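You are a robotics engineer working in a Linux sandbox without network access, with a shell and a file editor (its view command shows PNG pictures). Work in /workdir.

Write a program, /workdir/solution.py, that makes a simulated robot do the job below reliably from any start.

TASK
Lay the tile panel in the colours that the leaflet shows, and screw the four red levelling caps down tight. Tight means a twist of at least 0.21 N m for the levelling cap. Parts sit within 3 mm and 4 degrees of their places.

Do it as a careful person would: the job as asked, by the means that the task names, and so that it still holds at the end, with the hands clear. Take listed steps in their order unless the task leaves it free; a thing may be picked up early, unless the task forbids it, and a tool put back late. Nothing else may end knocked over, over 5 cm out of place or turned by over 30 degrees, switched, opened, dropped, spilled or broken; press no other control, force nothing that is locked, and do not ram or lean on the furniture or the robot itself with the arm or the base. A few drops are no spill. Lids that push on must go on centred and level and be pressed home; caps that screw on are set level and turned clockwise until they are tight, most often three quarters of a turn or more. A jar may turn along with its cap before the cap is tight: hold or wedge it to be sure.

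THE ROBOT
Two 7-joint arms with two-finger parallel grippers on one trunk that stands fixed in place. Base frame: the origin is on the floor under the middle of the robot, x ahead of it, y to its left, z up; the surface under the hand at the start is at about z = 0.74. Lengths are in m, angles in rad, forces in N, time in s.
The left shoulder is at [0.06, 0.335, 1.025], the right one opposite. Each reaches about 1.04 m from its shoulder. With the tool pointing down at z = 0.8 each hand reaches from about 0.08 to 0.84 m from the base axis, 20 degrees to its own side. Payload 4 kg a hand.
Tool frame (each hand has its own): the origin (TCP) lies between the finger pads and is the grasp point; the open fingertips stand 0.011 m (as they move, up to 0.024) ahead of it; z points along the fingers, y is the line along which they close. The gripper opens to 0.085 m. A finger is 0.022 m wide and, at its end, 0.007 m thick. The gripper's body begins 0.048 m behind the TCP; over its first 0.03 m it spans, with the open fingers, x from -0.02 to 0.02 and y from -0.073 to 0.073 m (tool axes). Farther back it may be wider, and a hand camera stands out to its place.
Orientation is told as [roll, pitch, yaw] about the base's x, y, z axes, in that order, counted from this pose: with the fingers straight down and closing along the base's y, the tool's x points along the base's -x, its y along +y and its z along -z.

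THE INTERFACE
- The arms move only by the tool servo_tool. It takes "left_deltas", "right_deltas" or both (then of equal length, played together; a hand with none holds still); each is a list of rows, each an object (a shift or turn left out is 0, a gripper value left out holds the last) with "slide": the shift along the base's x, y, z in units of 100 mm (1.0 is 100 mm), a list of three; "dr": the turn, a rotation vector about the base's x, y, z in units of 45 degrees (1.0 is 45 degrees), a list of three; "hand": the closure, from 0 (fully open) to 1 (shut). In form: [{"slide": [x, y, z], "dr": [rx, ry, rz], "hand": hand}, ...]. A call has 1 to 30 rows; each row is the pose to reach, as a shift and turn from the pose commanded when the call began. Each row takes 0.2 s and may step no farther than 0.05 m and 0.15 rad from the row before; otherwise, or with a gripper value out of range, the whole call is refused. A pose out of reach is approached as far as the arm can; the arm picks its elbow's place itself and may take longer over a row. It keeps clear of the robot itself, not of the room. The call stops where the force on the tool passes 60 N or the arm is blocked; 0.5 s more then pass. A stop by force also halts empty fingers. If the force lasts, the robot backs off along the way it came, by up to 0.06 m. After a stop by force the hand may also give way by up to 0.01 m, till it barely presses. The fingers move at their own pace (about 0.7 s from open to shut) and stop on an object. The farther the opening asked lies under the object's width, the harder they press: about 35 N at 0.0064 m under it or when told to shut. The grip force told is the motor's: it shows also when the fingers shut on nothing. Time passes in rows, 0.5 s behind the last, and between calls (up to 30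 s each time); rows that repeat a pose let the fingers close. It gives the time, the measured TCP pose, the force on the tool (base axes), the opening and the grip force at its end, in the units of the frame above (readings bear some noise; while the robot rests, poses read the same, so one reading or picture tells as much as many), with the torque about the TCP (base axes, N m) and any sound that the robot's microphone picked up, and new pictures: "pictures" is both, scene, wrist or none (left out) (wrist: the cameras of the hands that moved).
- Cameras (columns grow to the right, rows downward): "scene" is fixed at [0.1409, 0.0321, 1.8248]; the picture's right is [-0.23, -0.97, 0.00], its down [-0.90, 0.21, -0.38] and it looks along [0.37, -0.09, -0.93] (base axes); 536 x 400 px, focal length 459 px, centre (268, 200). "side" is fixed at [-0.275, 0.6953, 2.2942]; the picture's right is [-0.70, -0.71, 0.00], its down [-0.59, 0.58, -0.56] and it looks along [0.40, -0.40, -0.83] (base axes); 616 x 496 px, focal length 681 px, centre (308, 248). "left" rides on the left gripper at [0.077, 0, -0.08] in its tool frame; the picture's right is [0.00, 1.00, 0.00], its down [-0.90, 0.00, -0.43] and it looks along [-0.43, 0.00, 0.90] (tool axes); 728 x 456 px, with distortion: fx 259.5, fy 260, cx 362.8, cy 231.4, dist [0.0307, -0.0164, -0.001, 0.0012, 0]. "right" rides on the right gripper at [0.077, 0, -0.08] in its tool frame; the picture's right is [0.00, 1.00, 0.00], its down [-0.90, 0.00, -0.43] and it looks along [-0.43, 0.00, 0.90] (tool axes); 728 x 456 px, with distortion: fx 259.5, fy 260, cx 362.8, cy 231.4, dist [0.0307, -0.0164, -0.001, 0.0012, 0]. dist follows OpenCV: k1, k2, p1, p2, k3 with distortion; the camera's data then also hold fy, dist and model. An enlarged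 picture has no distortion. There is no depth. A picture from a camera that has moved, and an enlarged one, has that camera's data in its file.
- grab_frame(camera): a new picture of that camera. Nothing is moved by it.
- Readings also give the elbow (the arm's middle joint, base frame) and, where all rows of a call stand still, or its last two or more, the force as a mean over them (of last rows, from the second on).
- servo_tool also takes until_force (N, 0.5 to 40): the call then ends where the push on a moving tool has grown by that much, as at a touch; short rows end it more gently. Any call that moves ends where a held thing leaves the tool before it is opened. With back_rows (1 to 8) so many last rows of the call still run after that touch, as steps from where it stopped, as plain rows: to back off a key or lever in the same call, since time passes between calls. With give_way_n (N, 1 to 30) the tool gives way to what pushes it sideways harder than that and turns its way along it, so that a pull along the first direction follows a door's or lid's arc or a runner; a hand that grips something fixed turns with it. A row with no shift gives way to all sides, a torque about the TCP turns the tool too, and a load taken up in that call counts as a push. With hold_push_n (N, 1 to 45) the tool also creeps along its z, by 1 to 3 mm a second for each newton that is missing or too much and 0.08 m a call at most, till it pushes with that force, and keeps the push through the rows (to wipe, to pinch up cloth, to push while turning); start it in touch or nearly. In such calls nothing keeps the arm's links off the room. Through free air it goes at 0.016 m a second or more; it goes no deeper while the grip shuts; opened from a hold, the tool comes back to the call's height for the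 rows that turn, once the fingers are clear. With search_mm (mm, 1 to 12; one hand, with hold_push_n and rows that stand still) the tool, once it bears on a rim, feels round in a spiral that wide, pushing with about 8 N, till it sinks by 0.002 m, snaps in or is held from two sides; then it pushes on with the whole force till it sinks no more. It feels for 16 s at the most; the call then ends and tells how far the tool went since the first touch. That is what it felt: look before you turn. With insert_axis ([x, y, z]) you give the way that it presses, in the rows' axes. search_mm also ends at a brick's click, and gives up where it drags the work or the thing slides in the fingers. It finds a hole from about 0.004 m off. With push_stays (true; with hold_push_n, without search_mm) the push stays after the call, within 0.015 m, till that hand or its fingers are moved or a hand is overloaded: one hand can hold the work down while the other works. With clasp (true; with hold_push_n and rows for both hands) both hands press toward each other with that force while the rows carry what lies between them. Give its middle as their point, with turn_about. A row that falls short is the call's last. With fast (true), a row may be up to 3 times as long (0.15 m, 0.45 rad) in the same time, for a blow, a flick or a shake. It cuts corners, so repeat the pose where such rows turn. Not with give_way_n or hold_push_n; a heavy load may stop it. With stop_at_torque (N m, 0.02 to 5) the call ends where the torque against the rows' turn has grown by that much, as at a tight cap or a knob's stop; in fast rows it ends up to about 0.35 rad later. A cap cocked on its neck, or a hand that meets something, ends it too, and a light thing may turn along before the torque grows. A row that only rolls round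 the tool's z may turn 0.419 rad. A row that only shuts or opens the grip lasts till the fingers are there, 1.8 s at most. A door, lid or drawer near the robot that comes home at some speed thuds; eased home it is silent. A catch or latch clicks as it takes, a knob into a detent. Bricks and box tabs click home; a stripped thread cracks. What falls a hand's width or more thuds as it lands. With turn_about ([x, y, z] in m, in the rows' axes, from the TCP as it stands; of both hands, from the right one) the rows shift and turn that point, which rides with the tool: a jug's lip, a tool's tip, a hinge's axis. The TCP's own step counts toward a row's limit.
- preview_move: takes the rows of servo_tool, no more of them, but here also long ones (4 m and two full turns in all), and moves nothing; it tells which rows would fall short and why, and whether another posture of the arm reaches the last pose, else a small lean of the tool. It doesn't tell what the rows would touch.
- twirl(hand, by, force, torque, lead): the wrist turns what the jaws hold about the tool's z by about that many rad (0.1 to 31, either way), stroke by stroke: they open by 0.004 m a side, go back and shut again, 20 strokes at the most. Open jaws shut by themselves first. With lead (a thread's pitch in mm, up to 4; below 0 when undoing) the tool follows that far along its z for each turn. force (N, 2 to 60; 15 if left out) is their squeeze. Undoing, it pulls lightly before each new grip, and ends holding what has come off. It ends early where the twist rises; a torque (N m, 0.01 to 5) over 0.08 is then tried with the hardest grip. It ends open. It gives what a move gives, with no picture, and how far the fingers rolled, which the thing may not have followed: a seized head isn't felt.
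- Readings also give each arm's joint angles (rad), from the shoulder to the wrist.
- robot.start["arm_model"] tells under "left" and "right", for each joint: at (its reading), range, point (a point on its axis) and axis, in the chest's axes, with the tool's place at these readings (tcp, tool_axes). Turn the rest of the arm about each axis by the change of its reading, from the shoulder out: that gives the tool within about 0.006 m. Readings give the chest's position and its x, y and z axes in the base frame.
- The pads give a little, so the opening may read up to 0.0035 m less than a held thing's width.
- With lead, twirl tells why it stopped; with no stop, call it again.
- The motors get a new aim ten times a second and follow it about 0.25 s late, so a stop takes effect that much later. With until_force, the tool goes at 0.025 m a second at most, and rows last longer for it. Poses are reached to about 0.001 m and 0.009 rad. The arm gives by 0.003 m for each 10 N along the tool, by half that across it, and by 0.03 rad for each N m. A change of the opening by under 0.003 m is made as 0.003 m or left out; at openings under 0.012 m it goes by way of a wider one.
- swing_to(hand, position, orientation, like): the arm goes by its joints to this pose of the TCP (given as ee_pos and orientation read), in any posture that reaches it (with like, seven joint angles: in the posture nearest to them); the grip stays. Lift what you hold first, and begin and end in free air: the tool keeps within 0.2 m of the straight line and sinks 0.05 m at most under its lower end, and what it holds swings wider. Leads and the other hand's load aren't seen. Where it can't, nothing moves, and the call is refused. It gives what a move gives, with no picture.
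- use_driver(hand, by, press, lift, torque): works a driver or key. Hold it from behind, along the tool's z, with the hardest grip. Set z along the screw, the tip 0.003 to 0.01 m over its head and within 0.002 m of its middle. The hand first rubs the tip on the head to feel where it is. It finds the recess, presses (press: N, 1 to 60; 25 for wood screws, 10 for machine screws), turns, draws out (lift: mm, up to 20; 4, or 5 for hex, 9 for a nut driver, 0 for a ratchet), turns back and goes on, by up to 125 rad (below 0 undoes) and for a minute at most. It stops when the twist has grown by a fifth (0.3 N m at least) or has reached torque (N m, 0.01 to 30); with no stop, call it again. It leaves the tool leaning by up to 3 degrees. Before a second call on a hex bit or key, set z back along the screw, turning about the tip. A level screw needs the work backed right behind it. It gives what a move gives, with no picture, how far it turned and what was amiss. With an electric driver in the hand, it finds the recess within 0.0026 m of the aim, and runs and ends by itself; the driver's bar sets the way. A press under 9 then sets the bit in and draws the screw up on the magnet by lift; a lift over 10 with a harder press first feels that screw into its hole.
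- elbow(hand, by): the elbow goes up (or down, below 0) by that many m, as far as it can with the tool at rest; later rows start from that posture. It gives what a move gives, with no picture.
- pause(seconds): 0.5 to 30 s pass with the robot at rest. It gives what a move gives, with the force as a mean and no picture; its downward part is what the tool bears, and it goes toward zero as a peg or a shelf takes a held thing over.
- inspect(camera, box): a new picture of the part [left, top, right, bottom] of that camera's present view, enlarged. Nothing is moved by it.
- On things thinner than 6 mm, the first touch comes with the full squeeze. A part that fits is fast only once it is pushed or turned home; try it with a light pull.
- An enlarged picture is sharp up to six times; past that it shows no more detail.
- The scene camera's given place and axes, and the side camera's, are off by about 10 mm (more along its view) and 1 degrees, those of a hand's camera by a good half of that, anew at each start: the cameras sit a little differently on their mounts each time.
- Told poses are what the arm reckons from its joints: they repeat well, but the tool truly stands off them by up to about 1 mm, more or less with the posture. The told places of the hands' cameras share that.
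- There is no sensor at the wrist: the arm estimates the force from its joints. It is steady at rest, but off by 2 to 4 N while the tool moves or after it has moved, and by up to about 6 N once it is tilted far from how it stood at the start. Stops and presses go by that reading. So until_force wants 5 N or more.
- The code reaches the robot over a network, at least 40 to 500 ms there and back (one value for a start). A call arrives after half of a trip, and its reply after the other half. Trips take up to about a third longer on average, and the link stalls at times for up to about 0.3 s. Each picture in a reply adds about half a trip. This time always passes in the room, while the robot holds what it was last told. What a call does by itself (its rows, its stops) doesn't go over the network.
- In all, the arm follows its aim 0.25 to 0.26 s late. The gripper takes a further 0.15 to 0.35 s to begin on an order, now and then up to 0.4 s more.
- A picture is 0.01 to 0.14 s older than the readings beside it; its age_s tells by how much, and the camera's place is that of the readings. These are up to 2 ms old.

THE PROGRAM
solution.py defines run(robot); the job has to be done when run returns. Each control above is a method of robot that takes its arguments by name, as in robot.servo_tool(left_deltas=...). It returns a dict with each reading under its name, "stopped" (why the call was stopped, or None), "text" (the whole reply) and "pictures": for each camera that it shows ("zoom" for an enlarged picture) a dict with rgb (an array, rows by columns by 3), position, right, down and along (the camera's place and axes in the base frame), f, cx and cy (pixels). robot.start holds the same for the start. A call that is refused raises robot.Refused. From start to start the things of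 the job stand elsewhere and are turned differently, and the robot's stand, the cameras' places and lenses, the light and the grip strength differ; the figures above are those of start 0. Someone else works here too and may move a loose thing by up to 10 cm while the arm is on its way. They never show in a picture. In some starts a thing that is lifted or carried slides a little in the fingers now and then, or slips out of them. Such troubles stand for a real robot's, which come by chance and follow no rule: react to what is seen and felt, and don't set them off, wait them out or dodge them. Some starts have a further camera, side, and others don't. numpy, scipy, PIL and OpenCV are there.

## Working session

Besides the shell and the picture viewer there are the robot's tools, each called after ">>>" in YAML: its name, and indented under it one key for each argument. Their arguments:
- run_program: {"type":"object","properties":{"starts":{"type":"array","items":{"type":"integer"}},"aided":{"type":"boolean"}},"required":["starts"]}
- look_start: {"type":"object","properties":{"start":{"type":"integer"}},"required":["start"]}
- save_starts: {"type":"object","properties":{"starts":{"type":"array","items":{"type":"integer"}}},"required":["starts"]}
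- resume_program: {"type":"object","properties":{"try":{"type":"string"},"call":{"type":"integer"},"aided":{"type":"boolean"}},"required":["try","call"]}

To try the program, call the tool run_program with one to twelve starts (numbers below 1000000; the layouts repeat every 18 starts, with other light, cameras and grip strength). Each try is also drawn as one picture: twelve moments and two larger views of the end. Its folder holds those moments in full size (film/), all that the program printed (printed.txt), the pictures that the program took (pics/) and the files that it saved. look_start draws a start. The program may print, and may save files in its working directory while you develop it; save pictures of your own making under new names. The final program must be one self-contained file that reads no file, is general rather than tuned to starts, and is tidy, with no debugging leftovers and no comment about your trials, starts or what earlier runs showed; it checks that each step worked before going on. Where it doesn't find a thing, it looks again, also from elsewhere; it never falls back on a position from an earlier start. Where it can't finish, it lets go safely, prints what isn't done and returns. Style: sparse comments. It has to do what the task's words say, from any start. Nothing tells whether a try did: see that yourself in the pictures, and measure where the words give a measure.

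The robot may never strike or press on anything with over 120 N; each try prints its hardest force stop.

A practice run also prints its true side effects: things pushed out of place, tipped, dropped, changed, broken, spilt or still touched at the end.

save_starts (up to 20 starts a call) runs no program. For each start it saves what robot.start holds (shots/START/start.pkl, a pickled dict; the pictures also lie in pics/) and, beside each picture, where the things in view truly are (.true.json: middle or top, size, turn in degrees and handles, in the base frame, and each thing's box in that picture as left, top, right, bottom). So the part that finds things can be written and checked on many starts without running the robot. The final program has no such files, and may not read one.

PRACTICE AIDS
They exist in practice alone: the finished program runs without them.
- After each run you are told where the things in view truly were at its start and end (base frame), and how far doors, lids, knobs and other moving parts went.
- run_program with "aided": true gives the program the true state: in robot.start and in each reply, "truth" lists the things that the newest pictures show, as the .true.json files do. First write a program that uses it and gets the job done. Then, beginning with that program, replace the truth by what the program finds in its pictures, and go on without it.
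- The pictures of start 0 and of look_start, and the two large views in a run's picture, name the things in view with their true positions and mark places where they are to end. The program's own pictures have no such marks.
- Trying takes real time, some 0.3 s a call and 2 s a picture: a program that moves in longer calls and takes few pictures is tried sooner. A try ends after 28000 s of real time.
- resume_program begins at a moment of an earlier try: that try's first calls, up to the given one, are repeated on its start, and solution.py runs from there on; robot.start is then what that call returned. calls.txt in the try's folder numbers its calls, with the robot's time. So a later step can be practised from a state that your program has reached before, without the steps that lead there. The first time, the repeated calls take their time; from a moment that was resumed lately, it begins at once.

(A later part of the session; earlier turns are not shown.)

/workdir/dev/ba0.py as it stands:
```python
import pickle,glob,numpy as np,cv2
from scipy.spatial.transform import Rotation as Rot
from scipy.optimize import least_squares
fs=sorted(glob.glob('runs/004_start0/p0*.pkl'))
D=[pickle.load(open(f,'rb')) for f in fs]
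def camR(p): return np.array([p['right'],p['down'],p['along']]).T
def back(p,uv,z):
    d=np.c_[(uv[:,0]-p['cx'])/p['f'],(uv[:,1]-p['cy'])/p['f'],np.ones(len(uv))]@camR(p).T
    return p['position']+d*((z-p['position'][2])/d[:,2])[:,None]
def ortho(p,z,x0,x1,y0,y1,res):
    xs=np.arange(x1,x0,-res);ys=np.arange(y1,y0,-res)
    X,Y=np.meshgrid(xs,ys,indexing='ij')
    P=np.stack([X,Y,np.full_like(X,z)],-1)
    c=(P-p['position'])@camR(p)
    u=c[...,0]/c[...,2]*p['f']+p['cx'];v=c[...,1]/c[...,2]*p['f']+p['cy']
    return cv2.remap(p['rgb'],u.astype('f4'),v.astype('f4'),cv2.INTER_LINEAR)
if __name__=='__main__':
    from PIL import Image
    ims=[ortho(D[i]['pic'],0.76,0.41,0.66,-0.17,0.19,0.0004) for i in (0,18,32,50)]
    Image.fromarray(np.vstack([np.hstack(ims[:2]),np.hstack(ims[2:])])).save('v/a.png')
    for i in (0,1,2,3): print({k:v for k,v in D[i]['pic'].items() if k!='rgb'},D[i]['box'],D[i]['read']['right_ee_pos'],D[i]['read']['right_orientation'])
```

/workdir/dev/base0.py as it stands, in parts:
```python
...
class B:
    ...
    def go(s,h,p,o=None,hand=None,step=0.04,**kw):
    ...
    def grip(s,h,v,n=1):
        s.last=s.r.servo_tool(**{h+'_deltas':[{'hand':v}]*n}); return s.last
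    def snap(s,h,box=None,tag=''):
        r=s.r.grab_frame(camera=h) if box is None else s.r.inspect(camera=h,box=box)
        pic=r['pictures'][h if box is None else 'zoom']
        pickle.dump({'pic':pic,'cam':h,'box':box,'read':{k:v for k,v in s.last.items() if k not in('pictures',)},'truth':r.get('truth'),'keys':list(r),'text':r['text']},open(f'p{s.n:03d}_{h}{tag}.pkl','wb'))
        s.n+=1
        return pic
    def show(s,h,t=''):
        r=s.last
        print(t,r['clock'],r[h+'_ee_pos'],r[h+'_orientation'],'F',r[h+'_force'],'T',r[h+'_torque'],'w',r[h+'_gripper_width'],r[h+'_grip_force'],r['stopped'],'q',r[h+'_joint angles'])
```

View /workdir/v/a.png

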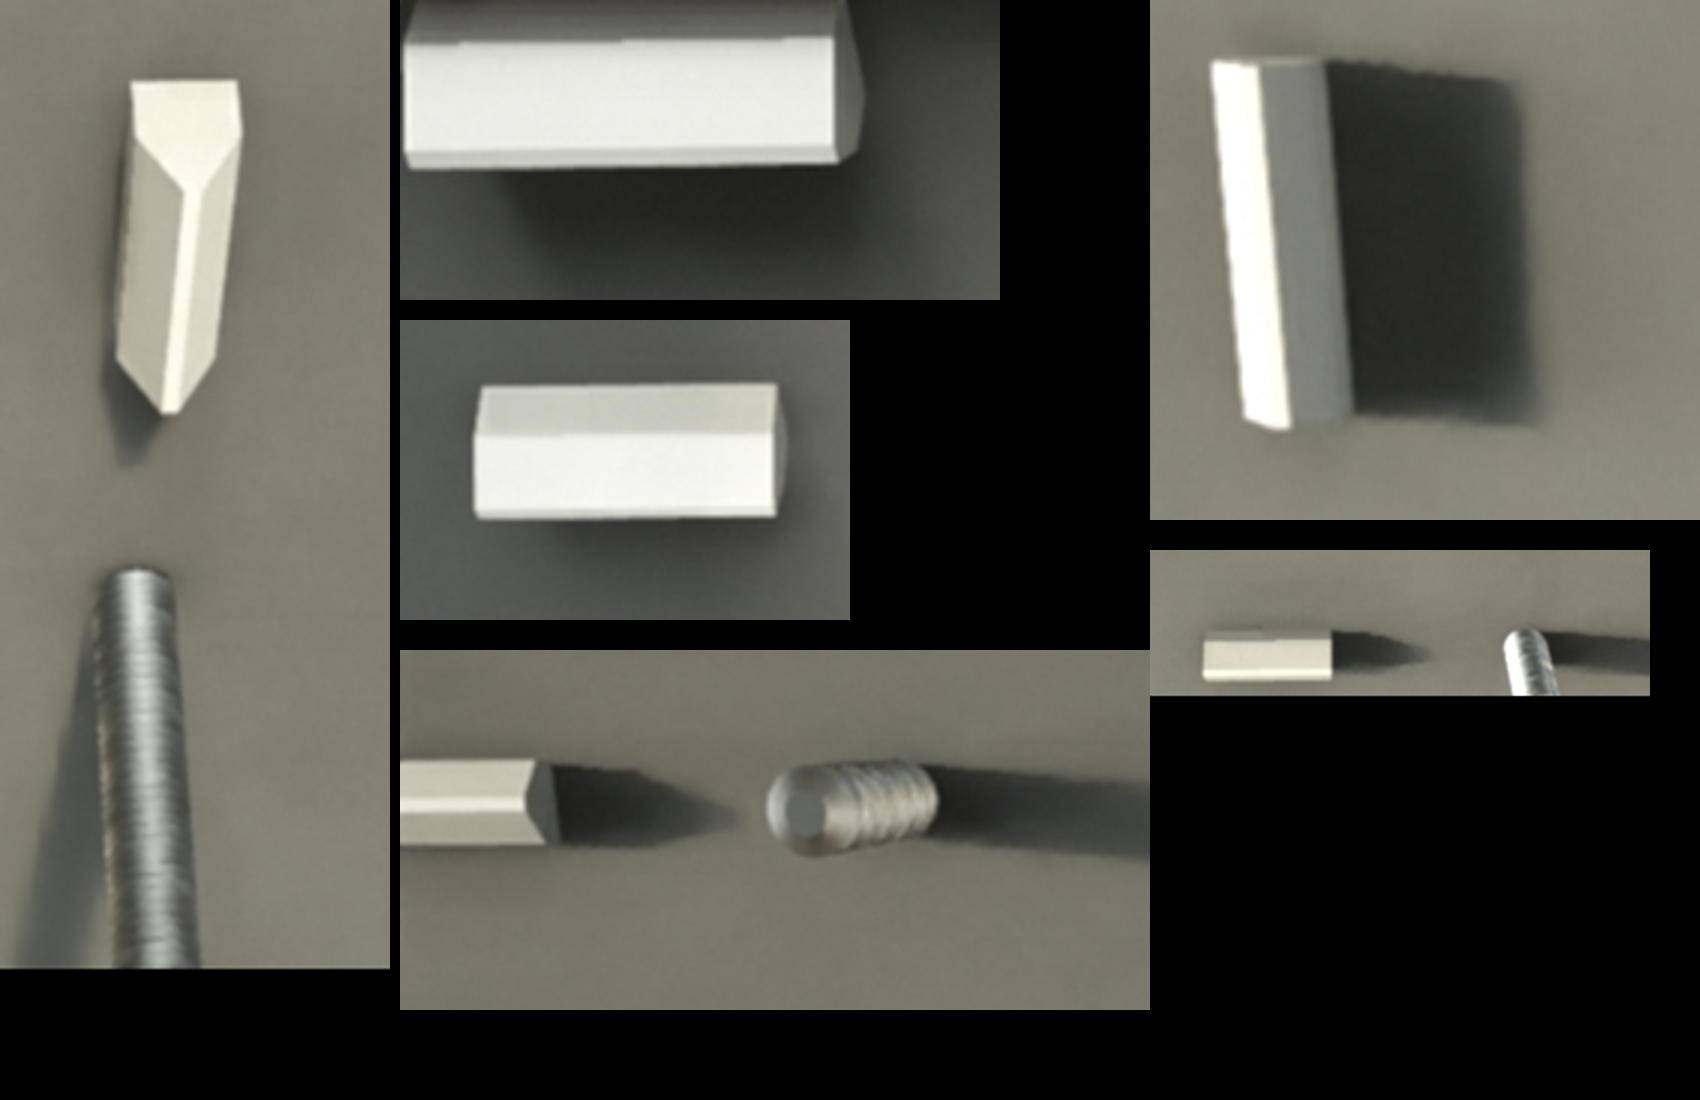

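```bash
cd /workdir; cat > dev/geo.py <<'E'
import sys; sys.path.insert(0,'dev')
from ba0 import *
from scipy.ndimage import gaussian_filter1d
from scipy.sparse import lil_matrix
names='zb half vfar vbat hb v0 p1 p2 u1 u2 u3 ue um Lh Lv W h1 h2 t vnear'.split()
x0=np.array([0,162,108,-90,10,-81,50.3,25.3,40,93,129,146,73,15,13,4,3.5,7,0.6,-108])
def prism(prof,L,M,c):
    prof=np.array(prof);n=len(prof);E=[]
    d=np.roll(prof,-1,0)-prof; nr=np.c_[np.zeros(n),-d[:,1],d[:,0]]; nr/=np.linalg.norm(nr,axis=1)[:,None]
    for i in range(n):
        a=prof[i];b=prof[(i+1)%n]
        E.append([[-L/2,*a],[L/2,*a],nr[i],nr[i-1]])
        for s in(-1,1): E.append([[s*L/2,*a],[s*L/2,*b],nr[i],[s,0,0]])
    E=np.array(E,float)@M.T;E[:,:2]+=c
    return E
RZ=np.array([[0,-1,0],[1,0,0],[0,0,1.]])
def model(x):
    g=dict(zip(names,x));E=[]
    W,h1,h2,t=g['W'],g['h1'],g['h2'],g['t']
    prof=[(-W/2,0),(-W/2,h1),(-t/2,h2),(t/2,h2),(W/2,h1),(W/2,0)]
    vs=g['v0']+np.array([0,1,2,3,3])*g['p1']+np.array([0,0,0,0,1])*g['p2']
    for v in vs:
        for u in (g['u1'],g['u2'],g['u3']):
            for s in(-1,1): E.append(prism(prof,g['Lh'],np.eye(3),[s*u,v,0]))
    for k in range(4):
        for u in ([-g['ue'],g['ue']]+([0] if k!=1 else [-g['um'],g['um']])):
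            E.append(prism(prof,g['Lv'],RZ,[u,(vs[k]+vs[k+1])/2,0]))
    E=np.concatenate(E)
    B=prism([(g['vnear'],0),(g['vnear'],g['hb']),(g['vbat'],g['hb']),(g['vbat'],0)],2*g['half'],np.eye(3),[0,0,0])
    P=prism([(g['vbat'],-10),(g['vbat'],0),(g['vfar'],0),(g['vfar'],-10)],2*g['half'],np.eye(3),[0,0,0])
    B=B[[3,4,5,6]];P=P[[4,5,6]]
    return np.concatenate([E,B,P])/np.array([1000,1000,1,1])[None,:,None]
E0=model(x0);Ls=np.linalg.norm(E0[:,1]-E0[:,0],axis=1)
idx=[];fr=[]
for i,L in enumerate(Ls):
    if L<0.0025: continue
    n=1 if L<0.006 else 3 if L<0.017 else int(L/0.004)
    for k in range(n): idx.append(i);fr.append((k+1)/(n+1))
idx=np.array(idx);fr=np.array(fr)[:,None]
def pts(x):
    E=model(x)[idx];return E[:,0]*(1-fr)+E[:,1]*fr,E[:,1]-E[:,0],E[:,2],E[:,3]
def proj(p,Rc,tc,P):
    c=P@Rc.T+tc
    return np.c_[c[:,0]/c[:,2]*p['f']+p['cx'],c[:,1]/c[:,2]*p['f']+p['cy']],c[:,2]
def measure(p,Rc,tc,x,s_mm):
    P,T,n1,n2=pts(x);cam=-Rc.T@tc;d=cam-P;d/=np.linalg.norm(d,axis=1)[:,None]
    uv,z=proj(p,Rc,tc,P);uv2,_=proj(p,Rc,tc,P+T/np.linalg.norm(T,axis=1)[:,None]*1e-3)
    t=uv2-uv;tl=np.linalg.norm(t,axis=1);t/=tl[:,None];n=np.c_[-t[:,1],t[:,0]]
    H,Wd=p['rgb'].shape[:2]
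    ok=(np.maximum((d*n1).sum(1),(d*n2).sum(1))>0.1)&(z>0.03)&(uv[:,0]>10)&(uv[:,0]<Wd-10)&(uv[:,1]>10)&(uv[:,1]<H-10)&(tl*np.linalg.norm(T,axis=1)*1000>6)
    ii=np.where(ok)[0]
    if len(ii)<10: return ii[:0],uv[:0],n[:0],z[:0]
    uv,n,t,z=uv[ii],n[ii],t[ii],z[ii]
    s=np.maximum(s_mm*1e-3*p['f']/z,0.8);k=np.arange(-20,20.1,0.5)
    im=p['rgb'].astype('f4')
    pr=0
    for a in(-1,0,1):
        q=uv[:,None]+n[:,None]*k[None,:,None]+a*t[:,None]
        pr=pr+cv2.remap(im,q[...,0].astype('f4'),q[...,1].astype('f4'),cv2.INTER_LINEAR)/3
    g=np.linalg.norm(gaussian_filter1d(pr,1.4,axis=1,order=1),axis=2)*2
    pk=np.zeros_like(g,bool);pk[:,1:-1]=(g[:,1:-1]>g[:,:-2])&(g[:,1:-1]>=g[:,2:])
    sc=np.where(pk,g*np.exp(-0.5*(k[None]/s[:,None])**2),0);j=sc.argmax(1).clip(1,len(k)-2);r=np.arange(len(j))
    a,b,c=g[r,j-1],g[r,j],g[r,j+1];off=k[j]+0.25*(a-c)/np.minimum(a-2*b+c,-1e-6)
    good=(sc[r,j]>4)&(abs(off)<2.5*s)
    return ii[good],(uv+n*off[:,None])[good],n[good],np.minimum(b[good]/25,1)
def blobs(p):
    g=p['rgb'].min(2);k=int(p['f']/0.2*0.012)|1
    th=cv2.morphologyEx(g,cv2.MORPH_TOPHAT,np.ones((k,k),'u1'))
    n,l,st,c=cv2.connectedComponentsWithStats((th>50).astype('u1'))
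    return c[1:][st[1:,4]>15]
def centres(x):
    E=model(x)[:43*18].reshape(43,18,4,3);c=E[:,:,:2].mean((1,2));c[:,2]=0.0045;return c
if __name__=='__main__':
    Rb=Rot.from_euler('z',np.radians(-89)).as_matrix();tb=np.array([0.535,0.013,0.756])
    V=[]
    for i,d in enumerate(D):
        if d['box'] is None or i in(25,57): continue
        p=d['pic'];Rc=camR(p).T@Rb;tc=camR(p).T@(tb-p['position'])
        if i%2==1 and V and V[-1][0]==i-1: Rc,tc=V[-1][2].copy(),V[-1][3].copy()
        else:
            b=blobs(p);C=centres(x0)
            for thr in(0.012,0.006,0.003,0.002):
                uv,z=proj(p,Rc,tc,C);dd=np.linalg.norm(uv[:,None]-b[None],axis=2);j=dd.argmin(1);ok=(dd.min(1)<thr*p['f']/z)&(z>0.03)
                def res(q): return np.r_[(proj(p,Rot.from_rotvec(q[:3]).as_matrix()@Rc,tc+q[3:],C[ok])[0]-b[j[ok]]).ravel(),q[:3]/0.005,q[3:]/0.003]
                q=least_squares(res,np.zeros(6),loss='cauchy',f_scale=2,x_scale=1e-3).x;Rc=Rot.from_rotvec(q[:3]).as_matrix()@Rc;tc=tc+q[3:]
        V.append([i,p,Rc,tc])
    x=x0.astype(float);free=[i for i,n in enumerate(names) if n not in('zb','half','vfar')]
    for it,s in enumerate([1.5,1,1,.7,.7,.5,.5,.4,.3,.3,.3]):
        Ms=[measure(p,Rc,tc,x,s) for i,p,Rc,tc in V]
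        for inner in range(3):
            P=pts(x)[0];dP=[]
            for f in free:
                xx=x.copy();xx[f]+=0.01;dP.append((pts(xx)[0]-P)/0.01)
            nP=len(free);N=nP+6*len(V);Hh=np.zeros((N,N));gg=np.zeros(N);rs=[]
            for vi,((i,p,Rc,tc),(ii,uv,n,w)) in enumerate(zip(V,Ms)):
                if len(ii)<10: continue
                f=lambda R,t,Q:((proj(p,R,t,Q)[0]-uv)*n).sum(1)
                r=f(Rc,tc,P[ii]);J=[(f(Rc,tc,P[ii]+d[ii]*0.01)-r)/0.01 for d in dP]
                for k in range(6):
                    q=np.zeros(6);q[k]=1e-6;J.append((f(Rot.from_rotvec(q[:3]).as_matrix()@Rc,tc+q[3:],P[ii])-r)/1e-6)
                J=np.array(J).T;ww=w/(1+(r/max(0.5,s*1.5))**2);cols=np.r_[:nP,nP+6*vi:nP+6*vi+6]
                Hh[np.ix_(cols,cols)]+=J.T@(J*ww[:,None]);gg[cols]+=J.T@(r*ww);rs.append(np.median(abs(r)))
            Hh+=np.diag(np.r_[np.full(nP,1e-1),np.tile([1e4]*3+[1e5]*3,len(V))])
            dl=-np.linalg.solve(Hh,gg);x[free]+=dl[:nP]
            for vi,v in enumerate(V):
                q=dl[nP+6*vi:nP+6*vi+6];v[2]=Rot.from_rotvec(q[:3]).as_matrix()@v[2];v[3]=v[3]+q[3:]
        print(it,np.round(np.median(rs),3),' '.join(f'{n}={v:.2f}' for n,v in zip(names,x)))
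    pickle.dump((x,[(i,Rc,tc) for i,p,Rc,tc in V]),open('dev/geo.pkl','wb'))
    from PIL import Image
    ims=[]
    for i,p,Rc,tc in V:
        if i not in(0,8,16,22,23,18): continue
        im=p['rgb'].copy();E=model(x);cam=-Rc.T@tc
        for e in E:
            if max((cam-e[0])@e[2],(cam-e[0])@e[3])>0:
                uv,z=proj(p,Rc,tc,e[:2])
                if z.min()>0.02: cv2.line(im,tuple((uv[0]*16).astype(int).tolist()),tuple((uv[1]*16).astype(int).tolist()),(255,0,0),1,cv2.LINE_AA,4)
        ims.append(im)
    Image.fromarray(np.vstack([np.hstack(ims[k:k+2]) for k in(0,2,4)])).save('v/a.png')
E
time python3 dev/geo.py
```

```text
0 0.95 zb=0.00 half=162.00 vfar=108.00 vbat=-85.53 hb=5.64 v0=-77.80 p1=50.16 p2=25.06 u1=40.19 u2=92.46 u3=128.76 ue=145.97 um=72.99 Lh=14.12 Lv=12.58 W=4.02 h1=0.61 h2=6.79 t=0.43 vnear=-105.33
1 0.522 zb=0.00 half=162.00 vfar=108.00 vbat=-84.64 hb=4.33 v0=-77.08 p1=50.10 p2=25.03 u1=40.32 u2=92.64 u3=128.91 ue=146.14 um=73.14 Lh=14.21 Lv=12.52 W=4.29 h1=0.08 h2=6.54 t=0.10 vnear=-104.64
2 0.446 zb=0.00 half=162.00 vfar=108.00 vbat=-84.63 hb=4.24 v0=-76.98 p1=50.10 p2=25.05 u1=40.38 u2=92.68 u3=128.97 ue=146.20 um=73.21 Lh=14.19 Lv=12.56 W=4.40 h1=0.06 h2=6.37 t=0.02 vnear=-104.55
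3 0.386 zb=0.00 half=162.00 vfar=108.00 vbat=-84.68 hb=4.41 v0=-77.00 p1=50.09 p2=25.07 u1=40.39 u2=92.71 u3=128.96 ue=146.19 um=73.25 Lh=14.27 Lv=12.53 W=4.44 h1=0.06 h2=6.37 t=0.01 vnear=-104.66
4 0.389 zb=0.00 half=162.00 vfar=108.00 vbat=-84.66 hb=4.48 v0=-76.97 p1=50.08 p2=25.08 u1=40.39 u2=92.71 u3=128.96 ue=146.16 um=73.24 Lh=14.28 Lv=12.52 W=4.43 h1=0.06 h2=6.38 t=0.01 vnear=-104.66
5 0.351 zb=0.00 half=162.00 vfar=108.00 vbat=-84.73 hb=4.56 v0=-77.04 p1=50.08 p2=25.09 u1=40.38 u2=92.71 u3=128.93 ue=146.10 um=73.24 Lh=14.34 Lv=12.51 W=4.45 h1=0.05 h2=6.43 t=0.01 vnear=-104.76
6 0.343 zb=0.00 half=162.00 vfar=108.00 vbat=-84.74 hb=4.59 v0=-77.06 p1=50.08 p2=25.09 u1=40.37 u2=92.71 u3=128.92 ue=146.03 um=73.23 Lh=14.35 Lv=12.51 W=4.45 h1=0.05 h2=6.46 t=0.01 vnear=-104.79
7 0.319 zb=0.00 half=162.00 vfar=108.00 vbat=-84.80 hb=4.62 v0=-77.14 p1=50.10 p2=25.09 u1=40.36 u2=92.70 u3=128.92 ue=145.99 um=73.24 Lh=14.39 Lv=12.52 W=4.47 h1=0.04 h2=6.49 t=0.01 vnear=-104.87
8 0.296 zb=0.00 half=162.00 vfar=108.00 vbat=-84.85 hb=4.64 v0=-77.20 p1=50.11 p2=25.10 u1=40.35 u2=92.70 u3=128.94 ue=145.96 um=73.27 Lh=14.42 Lv=12.52 W=4.49 h1=0.03 h2=6.51 t=0.01 vnear=-104.93
9 0.283 zb=0.00 half=162.00 vfar=108.00 vbat=-84.88 hb=4.63 v0=-77.24 p1=50.13 p2=25.10 u1=40.35 u2=92.70 u3=128.94 ue=145.95 um=73.29 Lh=14.43 Lv=12.52 W=4.51 h1=0.03 h2=6.52 t=0.01 vnear=-104.97
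10 0.276 zb=0.00 half=162.00 vfar=108.00 vbat=-84.89 hb=4.62 v0=-77.27 p1=50.13 p2=25.10 u1=40.35 u2=92.71 u3=128.95 ue=145.94 um=73.31 Lh=14.43 Lv=12.52 W=4.52 h1=0.03 h2=6.52 t=0.01 vnear=-105.00
real	0m14.133s
user	0m13.027s
sys	0m0.638s
```

View /workdir/v/a.png

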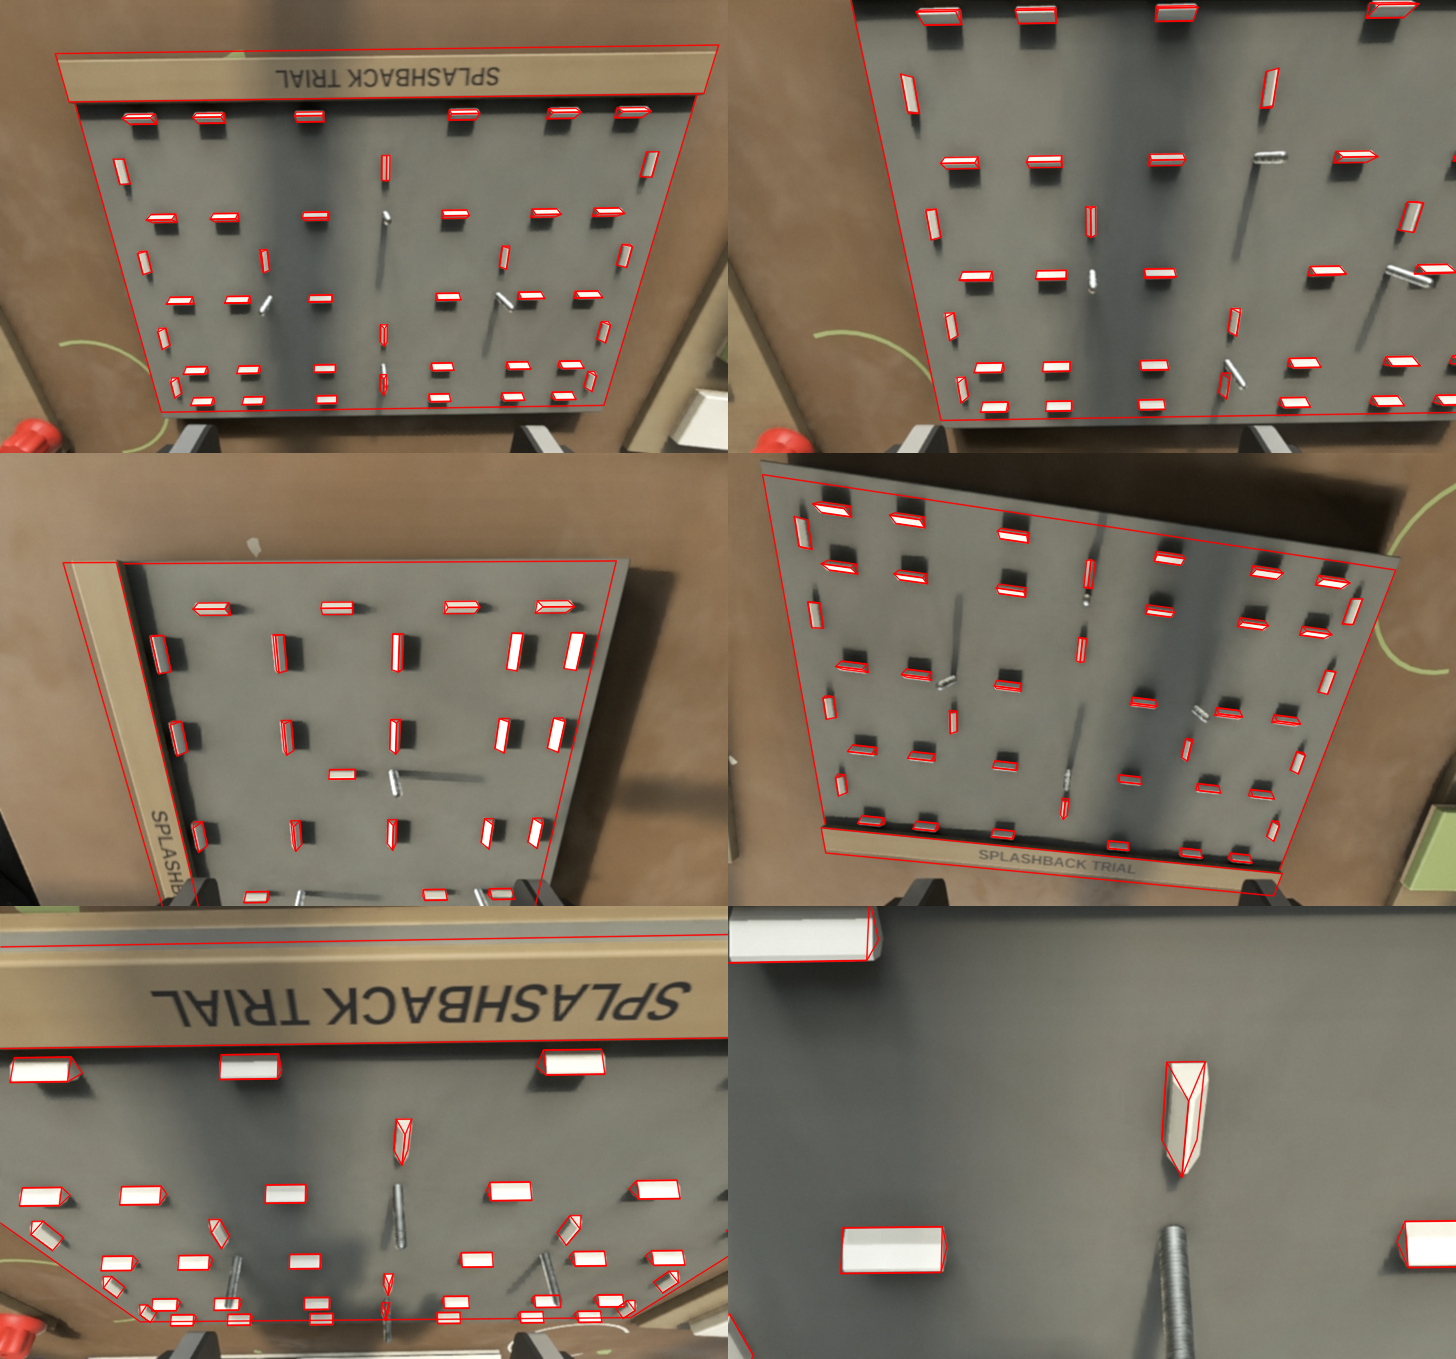

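```bash
cd /workdir; cat > dev/geo2.py <<'E'
import sys; sys.path.insert(0,'dev')
from ba0 import *
from scipy.optimize import minimize
_,V0=pickle.load(open('dev/geo.pkl','rb'))
names='p1 p2 u1 u2 u3 ue um dv1 dv2 dv3 dv4'.split()
x0=np.array([50.1,25.1,40.35,92.7,128.9,145.9,73.2,0,0,0,0])
def layout(x):
    g=dict(zip(names,x));S=[]
    vs=-77.27+np.array([0,1,2,3,3])*g['p1']+np.array([0,0,0,0,1])*g['p2']
    for v in vs:
        for u in (g['u1'],g['u2'],g['u3']):
            for s in(-1,1): S.append([s*u,v,0])
    for k in range(4):
        for u in ([-g['ue'],g['ue']]+[[0],[-g['um'],g['um']],[0],[]][k]): S.append([u,(vs[k]+vs[k+1])/2+g['dv%d'%(k+1)],1])
    return np.array(S)
def faces(sh,turned):
    Lh,Lv,W,h1,h2,t=sh;L=Lv if turned else Lh
    pr=np.array([(-W/2,0),(-W/2,h1),(-t/2,h2),(t/2,h2),(W/2,h1),(W/2,0)]);F=[]
    for a,b in zip(pr[:-1],pr[1:]):
        F.append((np.array([[-L/2,*a],[L/2,*a],[L/2,*b],[-L/2,*b]]),np.array([0,a[1]-b[1],b[0]-a[0]])))
    for s in(-1,1): F.append((np.c_[np.full(6,s*L/2),pr],np.array([s,0,0.])))
    return F
RES=0.25;NX,NY=104,64;ZM=3.5
gx,gy=np.meshgrid((np.arange(NX)-NX/2+.5)*RES,(np.arange(NY)-NY/2+.5)*RES)
RZ=np.array([[0,-1,0],[1,0,0],[0,0,1.]])
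def proj(p,Rc,tc,P):
    c=P@Rc.T+tc
    return np.stack([c[...,0]/c[...,2]*p['f']+p['cx'],c[...,1]/c[...,2]*p['f']+p['cy']],-1),c[...,2]
def patches(p,Rc,tc,S):
    out=[];g=p['rgb'].astype('f4').mean(2);cam=-Rc.T@tc*1000
    for k,(u,v,tn) in enumerate(S):
        M=RZ if tn else np.eye(3);c=np.array([u,v,0])
        P=(np.stack([gx,gy,np.full_like(gx,ZM)],-1)@M.T+c)/1000
        uv,z=proj(p,Rc,tc,P)
        if z.min()<0.03 or uv.min()<0 or uv[...,0].max()>g.shape[1]-1 or uv[...,1].max()>g.shape[0]-1: continue
        e=M.T@(cam-c)
        if e[2]/np.linalg.norm(e)<0.55: continue
        y=cv2.remap(g,uv[...,0].astype('f4'),uv[...,1].astype('f4'),cv2.INTER_LINEAR)
        ring=np.r_[y[0],y[-1],y[:,0],y[:,-1]];bg=np.percentile(ring,65)
        if np.percentile(ring,97)>bg*1.3+10: continue
        out.append((k,tn,e,np.maximum(y-bg,0),z.mean()*1000/p['f'],M,c))
    return out
def fit(pt,sh,d=None,iters=4):
    k,tn,e,y,mmpp,M,c=pt;d=np.zeros(2) if d is None else d.copy()
    F=[f for f,n in faces(sh,tn) if (e-f[0])@n>0]
    y=cv2.GaussianBlur(y,(0,0),0.8);sg=np.hypot(0.8,0.85*mmpp/RES)
    for it in range(iters):
        lab=np.zeros((NY*4,NX*4),'u1')
        for i,f in enumerate(F):
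            q=e[:2]+(f[:,:2]-e[:2])*((e[2]-ZM)/(e[2]-f[:,2]))[:,None]+d
            q=((q/RES+[NX/2,NY/2])*4-0.5)*16
            cv2.fillConvexPoly(lab,np.round(q).astype('i4'),i+1,cv2.LINE_8,4)
        T=np.array([cv2.GaussianBlur(cv2.resize((lab==i+1).astype('f4'),(NX,NY),interpolation=cv2.INTER_AREA),(0,0),sg) for i in range(len(F))])
        A=T.reshape(len(F),-1).T
        b=np.linalg.solve(A.T@A+0.3*np.eye(len(F)),A.T@y.ravel()).clip(0,None)
        m=(A@b).reshape(NY,NX);my,mx=np.gradient(m,RES)
        G=-np.c_[mx.ravel(),my.ravel()];G=G-A@np.linalg.solve(A.T@A+0.3*np.eye(len(F)),A.T@G)
        r=(y-m).ravel();Hh=G.T@G
        st=np.linalg.solve(Hh+1e-3*np.trace(Hh)*np.eye(2)+1e-6*np.eye(2),G.T@r);d+=st.clip(-.7,.7)
    return d,(r@r)/((y**2).sum()+1e-6),m,y
if __name__=='__main__':
    V=[[i,D[i]['pic'],Rc,tc] for i,Rc,tc in V0]
    sh=np.array([14.3,12.3,4.3,3.5,7.5,0.6]);x=x0.astype(float)
    for outer in range(4):
        S=layout(x);PT=[patches(p,Rc,tc,S) for i,p,Rc,tc in V]
        R=[[fit(pt,sh)[:2] for pt in pts] for pts in PT]
        obs=[]
        for (i,p,Rc,tc),pts,rs in zip(V,PT,R):
            ks=[];uv=[]
            for pt,(d,e) in zip(pts,rs):
                if e<0.08: ks.append(pt[0]);uv.append(proj(p,Rc,tc,(pt[5]@np.r_[d,ZM]+pt[6])/1000)[0])
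            obs.append((np.array(ks,int),np.array(uv).reshape(-1,2)))
        def res(q,parts=False):
            S=layout(np.r_[50*0+x[0],q[:len(x)-1]]);S[:,2]=ZM;o=[]
            for vi,((i,p,Rc,tc),(ks,uv)) in enumerate(zip(V,obs)):
                w=q[len(x)-1+6*vi:][:6];u,z=proj(p,Rot.from_rotvec(w[:3]/200).as_matrix()@Rc,tc+w[3:]/1000,S[ks]/1000)
                o.append(((u-uv)*(z*1000/p['f'])[:,None]).ravel())
            return o if parts else np.r_[np.concatenate(o),q[len(x)-1:]*0.02]
        q=least_squares(res,np.r_[x[1:],np.zeros(6*len(V))],loss='soft_l1',f_scale=0.15,max_nfev=8).x
        rr=np.concatenate(res(q,True));x[1:]=q[:len(x)-1]
        for vi,v in enumerate(V):
            w=q[len(x)-1+6*vi:][:6];v[2]=Rot.from_rotvec(w[:3]/200).as_matrix()@v[2];v[3]=v[3]+w[3:]/1000
        print('rms',rr.std(),np.median(abs(rr)),len(rr)//2,sum(map(len,PT)),' '.join(f'{n}={v:.2f}' for n,v in zip(names,x)))
        sel=[(pt,d) for pts,rs in zip(PT,R) for pt,(d,e) in zip(pts,rs) if pt[4]<0.3 and e<0.08][:70]
        f=lambda s:np.mean([fit(pt,s,d,2)[1] for pt,d in sel])
        for j in range(6):
            st=0.25;e=np.eye(6)[j]*st;a,b,c=f(sh-e),f(sh),f(sh+e)
            sh[j]+=np.clip(st*0.5*(a-c)/max(a-2*b+c,1e-5),-.6,.6)
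        print('shape',sh.round(2),f(sh),len(sel))
    pickle.dump((x,sh,[(i,Rc,tc) for i,p,Rc,tc in V]),open('dev/geo2.pkl','wb'))
E
time python3 dev/geo2.py
```

```text
rms 0.2813704254351099 0.10905969840263921 626 685 p1=50.10 p2=25.09 u1=40.00 u2=92.12 u3=128.50 ue=145.47 um=72.74 dv1=0.00 dv2=-0.22 dv3=-0.24 dv4=-0.30
shape [14.09 11.7   3.7   4.1   6.9   0.53] 0.014117132022256878 70
rms 0.1450782726205699 0.06932394063685071 655 673 p1=50.10 p2=25.09 u1=40.02 u2=92.21 u3=128.23 ue=145.21 um=72.57 dv1=0.01 dv2=-0.06 dv3=-0.12 dv4=-0.15
shape [14.1  11.88  3.88  4.08  6.3   0.54] 0.01166333423601698 70
rms 0.13141720988489067 0.053843291643220575 655 669 p1=50.10 p2=25.07 u1=40.09 u2=92.32 u3=128.39 ue=145.36 um=72.62 dv1=-0.09 dv2=-0.09 dv3=-0.08 dv4=-0.12
shape [14.13 11.93  3.91  3.48  6.33  0.61] 0.009930961940808943 70
rms 0.11906025834326835 0.04749113149059073 655 666 p1=50.10 p2=25.07 u1=40.08 u2=92.33 u3=128.41 ue=145.41 um=72.68 dv1=-0.05 dv2=-0.05 dv3=-0.05 dv4=-0.07
shape [14.14 12.01  3.97  3.4   6.18  0.67] 0.008912130733153507 70
real	0m35.532s
user	0m38.724s
sys	0m0.338s
```

```bash
cd /workdir; cat > dev/geo3.py <<'E'
import sys; sys.path.insert(0,'dev')
from geo2 import *
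x,sh,V0=pickle.load(open('dev/geo2.pkl','rb'))
x=np.array([50,25,40,92,128,145,72.5,0,0,0,0.]);sh=np.array([14,12,4,3,6,0.6])
V=[[i,D[i]['pic'],Rc,tc] for i,Rc,tc in V0];S=layout(x);S3=S.copy();S3[:,2]=ZM;S3/=1000
for rep in range(2):
  obs=[]
  for v in V:
    i,p,Rc,tc=v;ks=[];uv=[]
    for pt in patches(p,Rc,tc,S):
        d,e=fit(pt,sh)[:2]
        if e<0.06: ks.append(pt[0]);uv.append(proj(p,Rc,tc,(pt[5]@np.r_[d,ZM]+pt[6])/1000)[0])
    ks=np.array(ks,int);uv=np.array(uv).reshape(-1,2);obs.append((ks,uv))
    if len(ks)>3:
        w=least_squares(lambda w:np.r_[(proj(p,Rot.from_rotvec(w[:3]/200).as_matrix()@Rc,tc+w[3:]/1000,S3[ks])[0]-uv).ravel(),w*.05],np.zeros(6),loss='soft_l1',f_scale=.3).x
        v[2]=Rot.from_rotvec(w[:3]/200).as_matrix()@Rc;v[3]=tc+w[3:]/1000
for hand,sel in(('right',lambda i:i<32),('left',lambda i:i>=32)):
    W=[(v,o) for v,o in zip(V,obs) if sel(v[0]) and len(o[0])>3]
    def cam(q,p):
        R=camR(p);return R@Rot.from_rotvec(q[:3]/1000).as_matrix(),p['position']+R@q[3:6]/1000
    def res(q,parts=False):
        Rb=Rot.from_euler('z',np.radians(q[9])).as_matrix();o=[]
        for (i,p,_,_),(ks,uv) in W:
            R,c=cam(q,p);u,z=proj(p,R.T@Rb,R.T@(q[6:9]/1000-c),S3[ks]);o.append(((u-uv)*(z*1000/p['f'])[:,None]))
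        return o if parts else np.concatenate(o).ravel()
    q=least_squares(res,[0,0,0,0,0,0,535,13,756,-89],loss='soft_l1',f_scale=.3).x
    print(hand,q.round(2),res(q).std())
    for ((i,p,Rc,tc),(ks,uv)),r in zip(W,res(q,True)):
        R,c=cam(q,p);m=S3[ks].mean(0)
        Rb=R@Rc;tb=c+R@tc;Rq=Rot.from_euler('z',np.radians(q[9])).as_matrix()
        print('  ',i,len(ks),r.mean(0).round(2),r.std(0).round(2),'pnp err at centroid',((Rb@m+tb)*1000-(Rq@m*1000+q[6:9])).round(2),(Rot.from_matrix(Rb@Rq.T).as_rotvec()*1000).round(1))
pickle.dump([(i,Rc,tc) for i,p,Rc,tc in V],open('dev/geo3.pkl','wb'))
E
python3 dev/geo3.py
```

```text
right [ 1.1000e-01  1.1940e+01 -6.2400e+00 -2.5900e+00  1.1800e+00 -1.5700e+00
  5.2805e+02  1.3080e+01  7.6099e+02 -8.8720e+01] 0.3190477500143171
   0 41 [ 0.1  -0.04] [0.16 0.14] pnp err at centroid [ 0.07 -0.15  0.12] [0.9 3.  0. ]
   1 5 [-0.07 -0.47] [0.04 0.05] pnp err at centroid [0.42 0.05 0.28] [3.7 6.9 0.1]
   2 32 [-0.02 -0.12] [0.14 0.13] pnp err at centroid [ 0.1  -0.01  0.09] [ 1.1 -1.1 -0.6]
   3 5 [-0.25  0.74] [0.15 0.84] pnp err at centroid [-1.18  0.18 -0.71] [  -3.3 -121.4    1.5]
   4 19 [-0.23 -0.32] [0.12 0.18] pnp err at centroid [0.25 0.23 0.28] [ 0.4  6.8 -0.3]
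   6 16 [0.07 1.03] [0.21 0.29] pnp err at centroid [-0.76  0.   -0.73] [-1.3  9.4 -2.3]
   8 26 [0.34 0.01] [0.17 0.2 ] pnp err at centroid [ 0.14 -0.29 -0.41] [ 0.8  2.  -0.3]
   10 27 [-0.36  0.18] [0.16 0.07] pnp err at centroid [-0.2   0.32  0.13] [0.8 2.1 0.4]
   12 21 [ 0.03 -0.15] [0.08 0.12] pnp err at centroid [-0.05 -0.18  0.01] [ 1.1  0.1 -0.7]
   13 5 [ 0.12 -0.27] [0.32 0.06] pnp err at centroid [ 0.07 -0.42 -1.18] [-22.3  15.5  -2.6]
   14 18 [-0.11 -0.08] [0.09 0.09] pnp err at centroid [ 0.15 -0.09  0.08] [ 1.   1.2 -0.7]
   16 17 [0.36 0.58] [0.14 0.08] pnp err at centroid [-0.44  0.59  0.23] [4.5 1.4 0.2]
   18 36 [-0.12  0.07] [0.23 0.14] pnp err at centroid [ 0.09 -0.1   0.32] [ 0.1 -1.9  1. ]
   19 5 [-0.01 -0.22] [0.04 0.03] pnp err at centroid [-0.19 -0.03  0.14] [0.3 1.6 0.5]
   20 21 [0.13 0.1 ] [0.13 0.14] pnp err at centroid [-0.14  0.04 -0.  ] [ 2.5 -0.3 -1.4]
   21 5 [-0.06 -0.26] [0.04 0.07] pnp err at centroid [ 0.1  -0.2   0.27] [10.7  5.2 -1.5]
   22 6 [-0.04 -0.45] [0.05 0.08] pnp err at centroid [0.29 0.07 0.31] [-1.   2.5 -0.8]
left [ -1.04   5.    11.98  -2.47   0.91  -6.88 528.72  14.96 760.43 -88.72] 0.3681957501740775
   32 41 [0.39 0.28] [0.21 0.14] pnp err at centroid [-0.31 -0.46 -0.06] [ 2.6 -3.3 -0.5]
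   33 6 [-0.36 -0.38] [0.04 0.04] pnp err at centroid [0.34 0.34 0.17] [ 2.3 -1.3  0.1]
   34 29 [0.17 0.01] [0.32 0.19] pnp err at centroid [-0.07 -0.42  0.42] [ 7.7 -8.9  0.1]
   36 18 [-0.2   0.24] [0.15 0.15] pnp err at centroid [-0.21  0.08 -0.13] [3.2 0.3 0.6]
   38 15 [0.25 0.47] [0.25 0.13] pnp err at centroid [-0.67 -0.35  0.24] [ 2.1 -0.6 -0.2]
   40 26 [-0.4  -0.29] [0.29 0.11] pnp err at centroid [ 0.24  0.25 -0.03] [ 5.  -6.   1.6]
   41 4 [ 0.18 -0.25] [0.12 0.05] pnp err at centroid [ 0.04 -0.2   0.89] [6.5 1.8 1.9]
   42 28 [-0.9  -0.35] [0.29 0.16] pnp err at centroid [ 0.44  0.72 -0.22] [ 4.3 -3.   1.4]
   44 28 [-0.13 -0.15] [0.13 0.19] pnp err at centroid [-0.11  0.01 -0.04] [ 6.   2.8 -0.2]
   45 6 [-0.2  -0.07] [0.09 0.07] pnp err at centroid [-0.21 -0.05  0.47] [0.7 3.6 0.8]
   46 17 [-0.08  0.11] [0.1  0.16] pnp err at centroid [-0.06 -0.13 -0.1 ] [7.1 4.3 0.2]
   47 6 [0.   0.12] [0.05 0.03] pnp err at centroid [ 0.   -0.15  0.13] [2.  3.7 0.8]
   48 15 [ 0.6  -0.25] [0.14 0.15] pnp err at centroid [0.67 0.12 0.07] [7.2 3.2 1.7]
   50 34 [-0.01 -0.03] [0.2  0.14] pnp err at centroid [-0.02  0.02 -0.18] [0.2 4.5 0.5]
   51 6 [-0.5  -0.07] [0.11 0.06] pnp err at centroid [-0.04 -0.44  0.47] [-2.5  3.5  0.9]
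   52 26 [0.31 0.23] [0.13 0.18] pnp err at centroid [ 0.34 -0.34 -0.09] [ 5.6  1.7 -0.5]
   53 6 [-0.19 -0.22] [0.08 0.1 ] pnp err at centroid [-0.15  0.2   0.17] [4.8 2.  2.2]
   54 6 [0.2  0.12] [0.08 0.1 ] pnp err at centroid [-0.01 -0.24 -0.15] [ 0.9 -3.4  2.6]
```

```bash
cd /workdir; cat > dev/geo4.py <<'E'
import sys; sys.path.insert(0,'dev')
from geo2 import *
from PIL import Image
V={i:(Rc,tc) for i,Rc,tc in pickle.load(open('dev/geo3.pkl','rb'))}
from scipy.ndimage import gaussian_filter1d
from scipy.signal import find_peaks
off=np.array([0,84-77.27,0])
for i in (0,2,4,6,12,14,16,18,22,32,46,50,54):
    p=D[i]['pic'];Rc,tc=V[i];cam=-Rc.T@tc*1000-off
    for nm,vs in(('bat',np.arange(-135,-80,.1)),('far',np.arange(98,125,.1))):
        us=np.arange(60,78,1.)*(-1 if i in(6,14,46) else 1)
        if i in(22,54): us=np.arange(-10,10.)
        P=np.stack([*np.meshgrid(us,vs),np.zeros((len(vs),len(us)))],-1)+off
        uv,z=proj(p,Rc,tc,P/1000)
        ok=((uv>0).all(-1)&(uv[...,0]<727)&(uv[...,1]<452)).all(1)
        pr=cv2.remap(p['rgb'].astype('f4'),uv[...,0].astype('f4'),uv[...,1].astype('f4'),1).mean(1)
        g=np.linalg.norm(gaussian_filter1d(pr,3,axis=0,order=1),axis=1)*ok
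        print(i,nm,'cam v,w',cam[1:].round(1),[(float(vs[k].round(1)),float(g[k].round(1))) for k in find_peaks(g,height=0.8)[0]])
E
python3 dev/geo4.py
```

```text
0 bat cam v,w [-63.3 241.5] [(-131.8, 11.600000381469727), (-112.6, 2.299999952316284), (-109.8, 7.800000190734863), (-108.8, 4.800000190734863), (-92.0, 9.899999618530273), (-84.0, 3.0999999046325684)]
0 far cam v,w [-63.3 241.5] [(106.6, 5.0)]
2 bat cam v,w [-18.4 288.3] [(-110.7, 5.0), (-109.2, 1.899999976158142), (-92.6, 7.5), (-84.6, 2.5)]
2 far cam v,w [-18.4 288.3] []
4 bat cam v,w [-133.3  189.8] [(-118.5, 2.200000047683716), (-115.8, 1.0), (-110.9, 2.9000000953674316), (-109.8, 1.5), (-108.7, 3.5999999046325684), (-107.4, 5.599999904632568), (-90.2, 10.699999809265137), (-84.3, 3.0999999046325684)]
4 far cam v,w [-133.3  189.8] []
6 bat cam v,w [-135.   190.3] [(-111.0, 9.100000381469727), (-109.9, 1.2999999523162842), (-108.7, 4.300000190734863), (-107.4, 5.599999904632568), (-90.2, 13.100000381469727), (-83.6, 5.599999904632568)]
6 far cam v,w [-135.   190.3] []
12 bat cam v,w [ -1.5 241.7] [(-111.3, 3.5999999046325684), (-109.8, 1.5), (-93.4, 7.099999904632568), (-84.4, 2.0999999046325684)]
12 far cam v,w [ -1.5 241.7] [(106.6, 5.599999904632568)]
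14 bat cam v,w [ -3.2 179.8] []
14 far cam v,w [ -3.2 179.8] []
16 bat cam v,w [ -0.3 180.2] []
16 far cam v,w [ -0.3 180.2] []
18 bat cam v,w [ 58.3 241.1] [(-134.2, 1.2000000476837158), (-112.3, 2.799999952316284), (-94.4, 7.0), (-91.3, 1.100000023841858), (-84.5, 2.299999952316284)]
18 far cam v,w [ 58.3 241.1] [(106.4, 8.199999809265137)]
22 bat cam v,w [-146.3   93. ] [(-114.5, 24.700000762939453), (-112.5, 5.199999809265137), (-111.8, 7.0), (-109.2, 2.700000047683716), (-108.6, 3.4000000953674316), (-107.1, 5.400000095367432), (-106.0, 8.399999618530273), (-100.9, 10.100000381469727), (-99.8, 4.800000190734863), (-98.8, 2.799999952316284), (-97.9, 1.2999999523162842), (-96.3, 2.0999999046325684), (-94.2, 3.200000047683716), (-93.1, 8.600000381469727), (-88.4, 17.200000762939453), (-84.8, 2.5999999046325684), (-83.6, 7.400000095367432)]
22 far cam v,w [-146.3   93. ] []
32 bat cam v,w [-64.  245.7] [(-112.8, 2.700000047683716), (-109.8, 10.199999809265137), (-108.9, 7.5), (-92.1, 12.0), (-88.8, 0.800000011920929), (-84.0, 4.699999809265137)]
32 far cam v,w [-64.  245.7] [(106.4, 7.300000190734863)]
46 bat cam v,w [ -2.  186.3] []
46 far cam v,w [ -2.  186.3] []
50 bat cam v,w [ 62.3 245.4] [(-112.4, 4.599999904632568), (-110.9, 1.2000000476837158), (-94.7, 9.699999809265137), (-91.4, 1.399999976158142), (-85.3, 2.700000047683716)]
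50 far cam v,w [ 62.3 245.4] [(106.3, 9.100000381469727)]
54 bat cam v,w [-150.4   95.9] [(-117.8, 6.300000190734863), (-116.2, 1.2999999523162842), (-115.2, 12.899999618530273), (-112.8, 4.800000190734863), (-112.1, 6.699999809265137), (-109.3, 2.5), (-108.6, 3.0999999046325684), (-107.0, 5.099999904632568), (-105.9, 8.0), (-100.7, 9.800000190734863), (-99.6, 5.099999904632568), (-98.6, 3.0), (-97.7, 1.2999999523162842), (-96.1, 1.899999976158142), (-94.1, 3.299999952316284), (-92.9, 8.399999618530273), (-88.3, 16.899999618530273), (-83.7, 7.900000095367432)]
54 far cam v,w [-150.4   95.9] []
```

```bash
cd /workdir; cat > dev/e2.py <<'E'
def bp(h,u,v):
    o={'right':(528.05,13.08),'left':(528.72,14.96)}[h];a=np.radians(-88.72);v=v+5.23
    return np.array([o[0]+u*np.cos(a)-v*np.sin(a),o[1]+u*np.sin(a)+v*np.cos(a)])/1000
def run(robot):
    b=B(robot)
    b.go('left',[0.45,0.40,1.0],[0,0,0])
    h='right'
    for w,(u,v) in ((0.0,(0,-10)),(0.02,(0,-10)),(0.045,(0,-10)),(0.065,(0,-10)),(0.085,(0,-10)),(0.03,(0,-10))):
        b.go(h,[*bp(h,u,v),0.83],[0,0,0.022],hand=1-w/0.085);b.grip(h,1-w/0.085)
        b.go(h,[*bp(h,u,v),0.789]);b.show(h,'pre')
        b.go(h,[*bp(h,u,v),0.765],step=0.001,until_force=5);b.show(h,'touch %.3f'%w);print(b.last['text'][:200].split('clock')[0])
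        b.last=robot.pause(seconds=0.6);b.show(h,'after')
        b.go(h,[*bp(h,u,v),0.83]);b.show(h,'up')
    b.grip(h,1.0)
    b.go(h,[*bp(h,0,135),0.83],[0,0,0.022]);b.go(h,[*bp(h,0,135),0.775]);b.show(h,'push0')
    b.snap(h)
    for v in(122,118,114,110,106,100,94):
        b.go(h,[*bp(h,0,v),0.775],step=0.002,until_force=25);b.show(h,'push %d'%v)
        if b.last['stopped']: break
    b.snap(h)
    b.go(h,[*bp(h,0,125),0.775]);b.go(h,[*bp(h,0,125),0.85])
E
cat dev/base0.py dev/e2.py > solution.py
```

```text
(no output)
```

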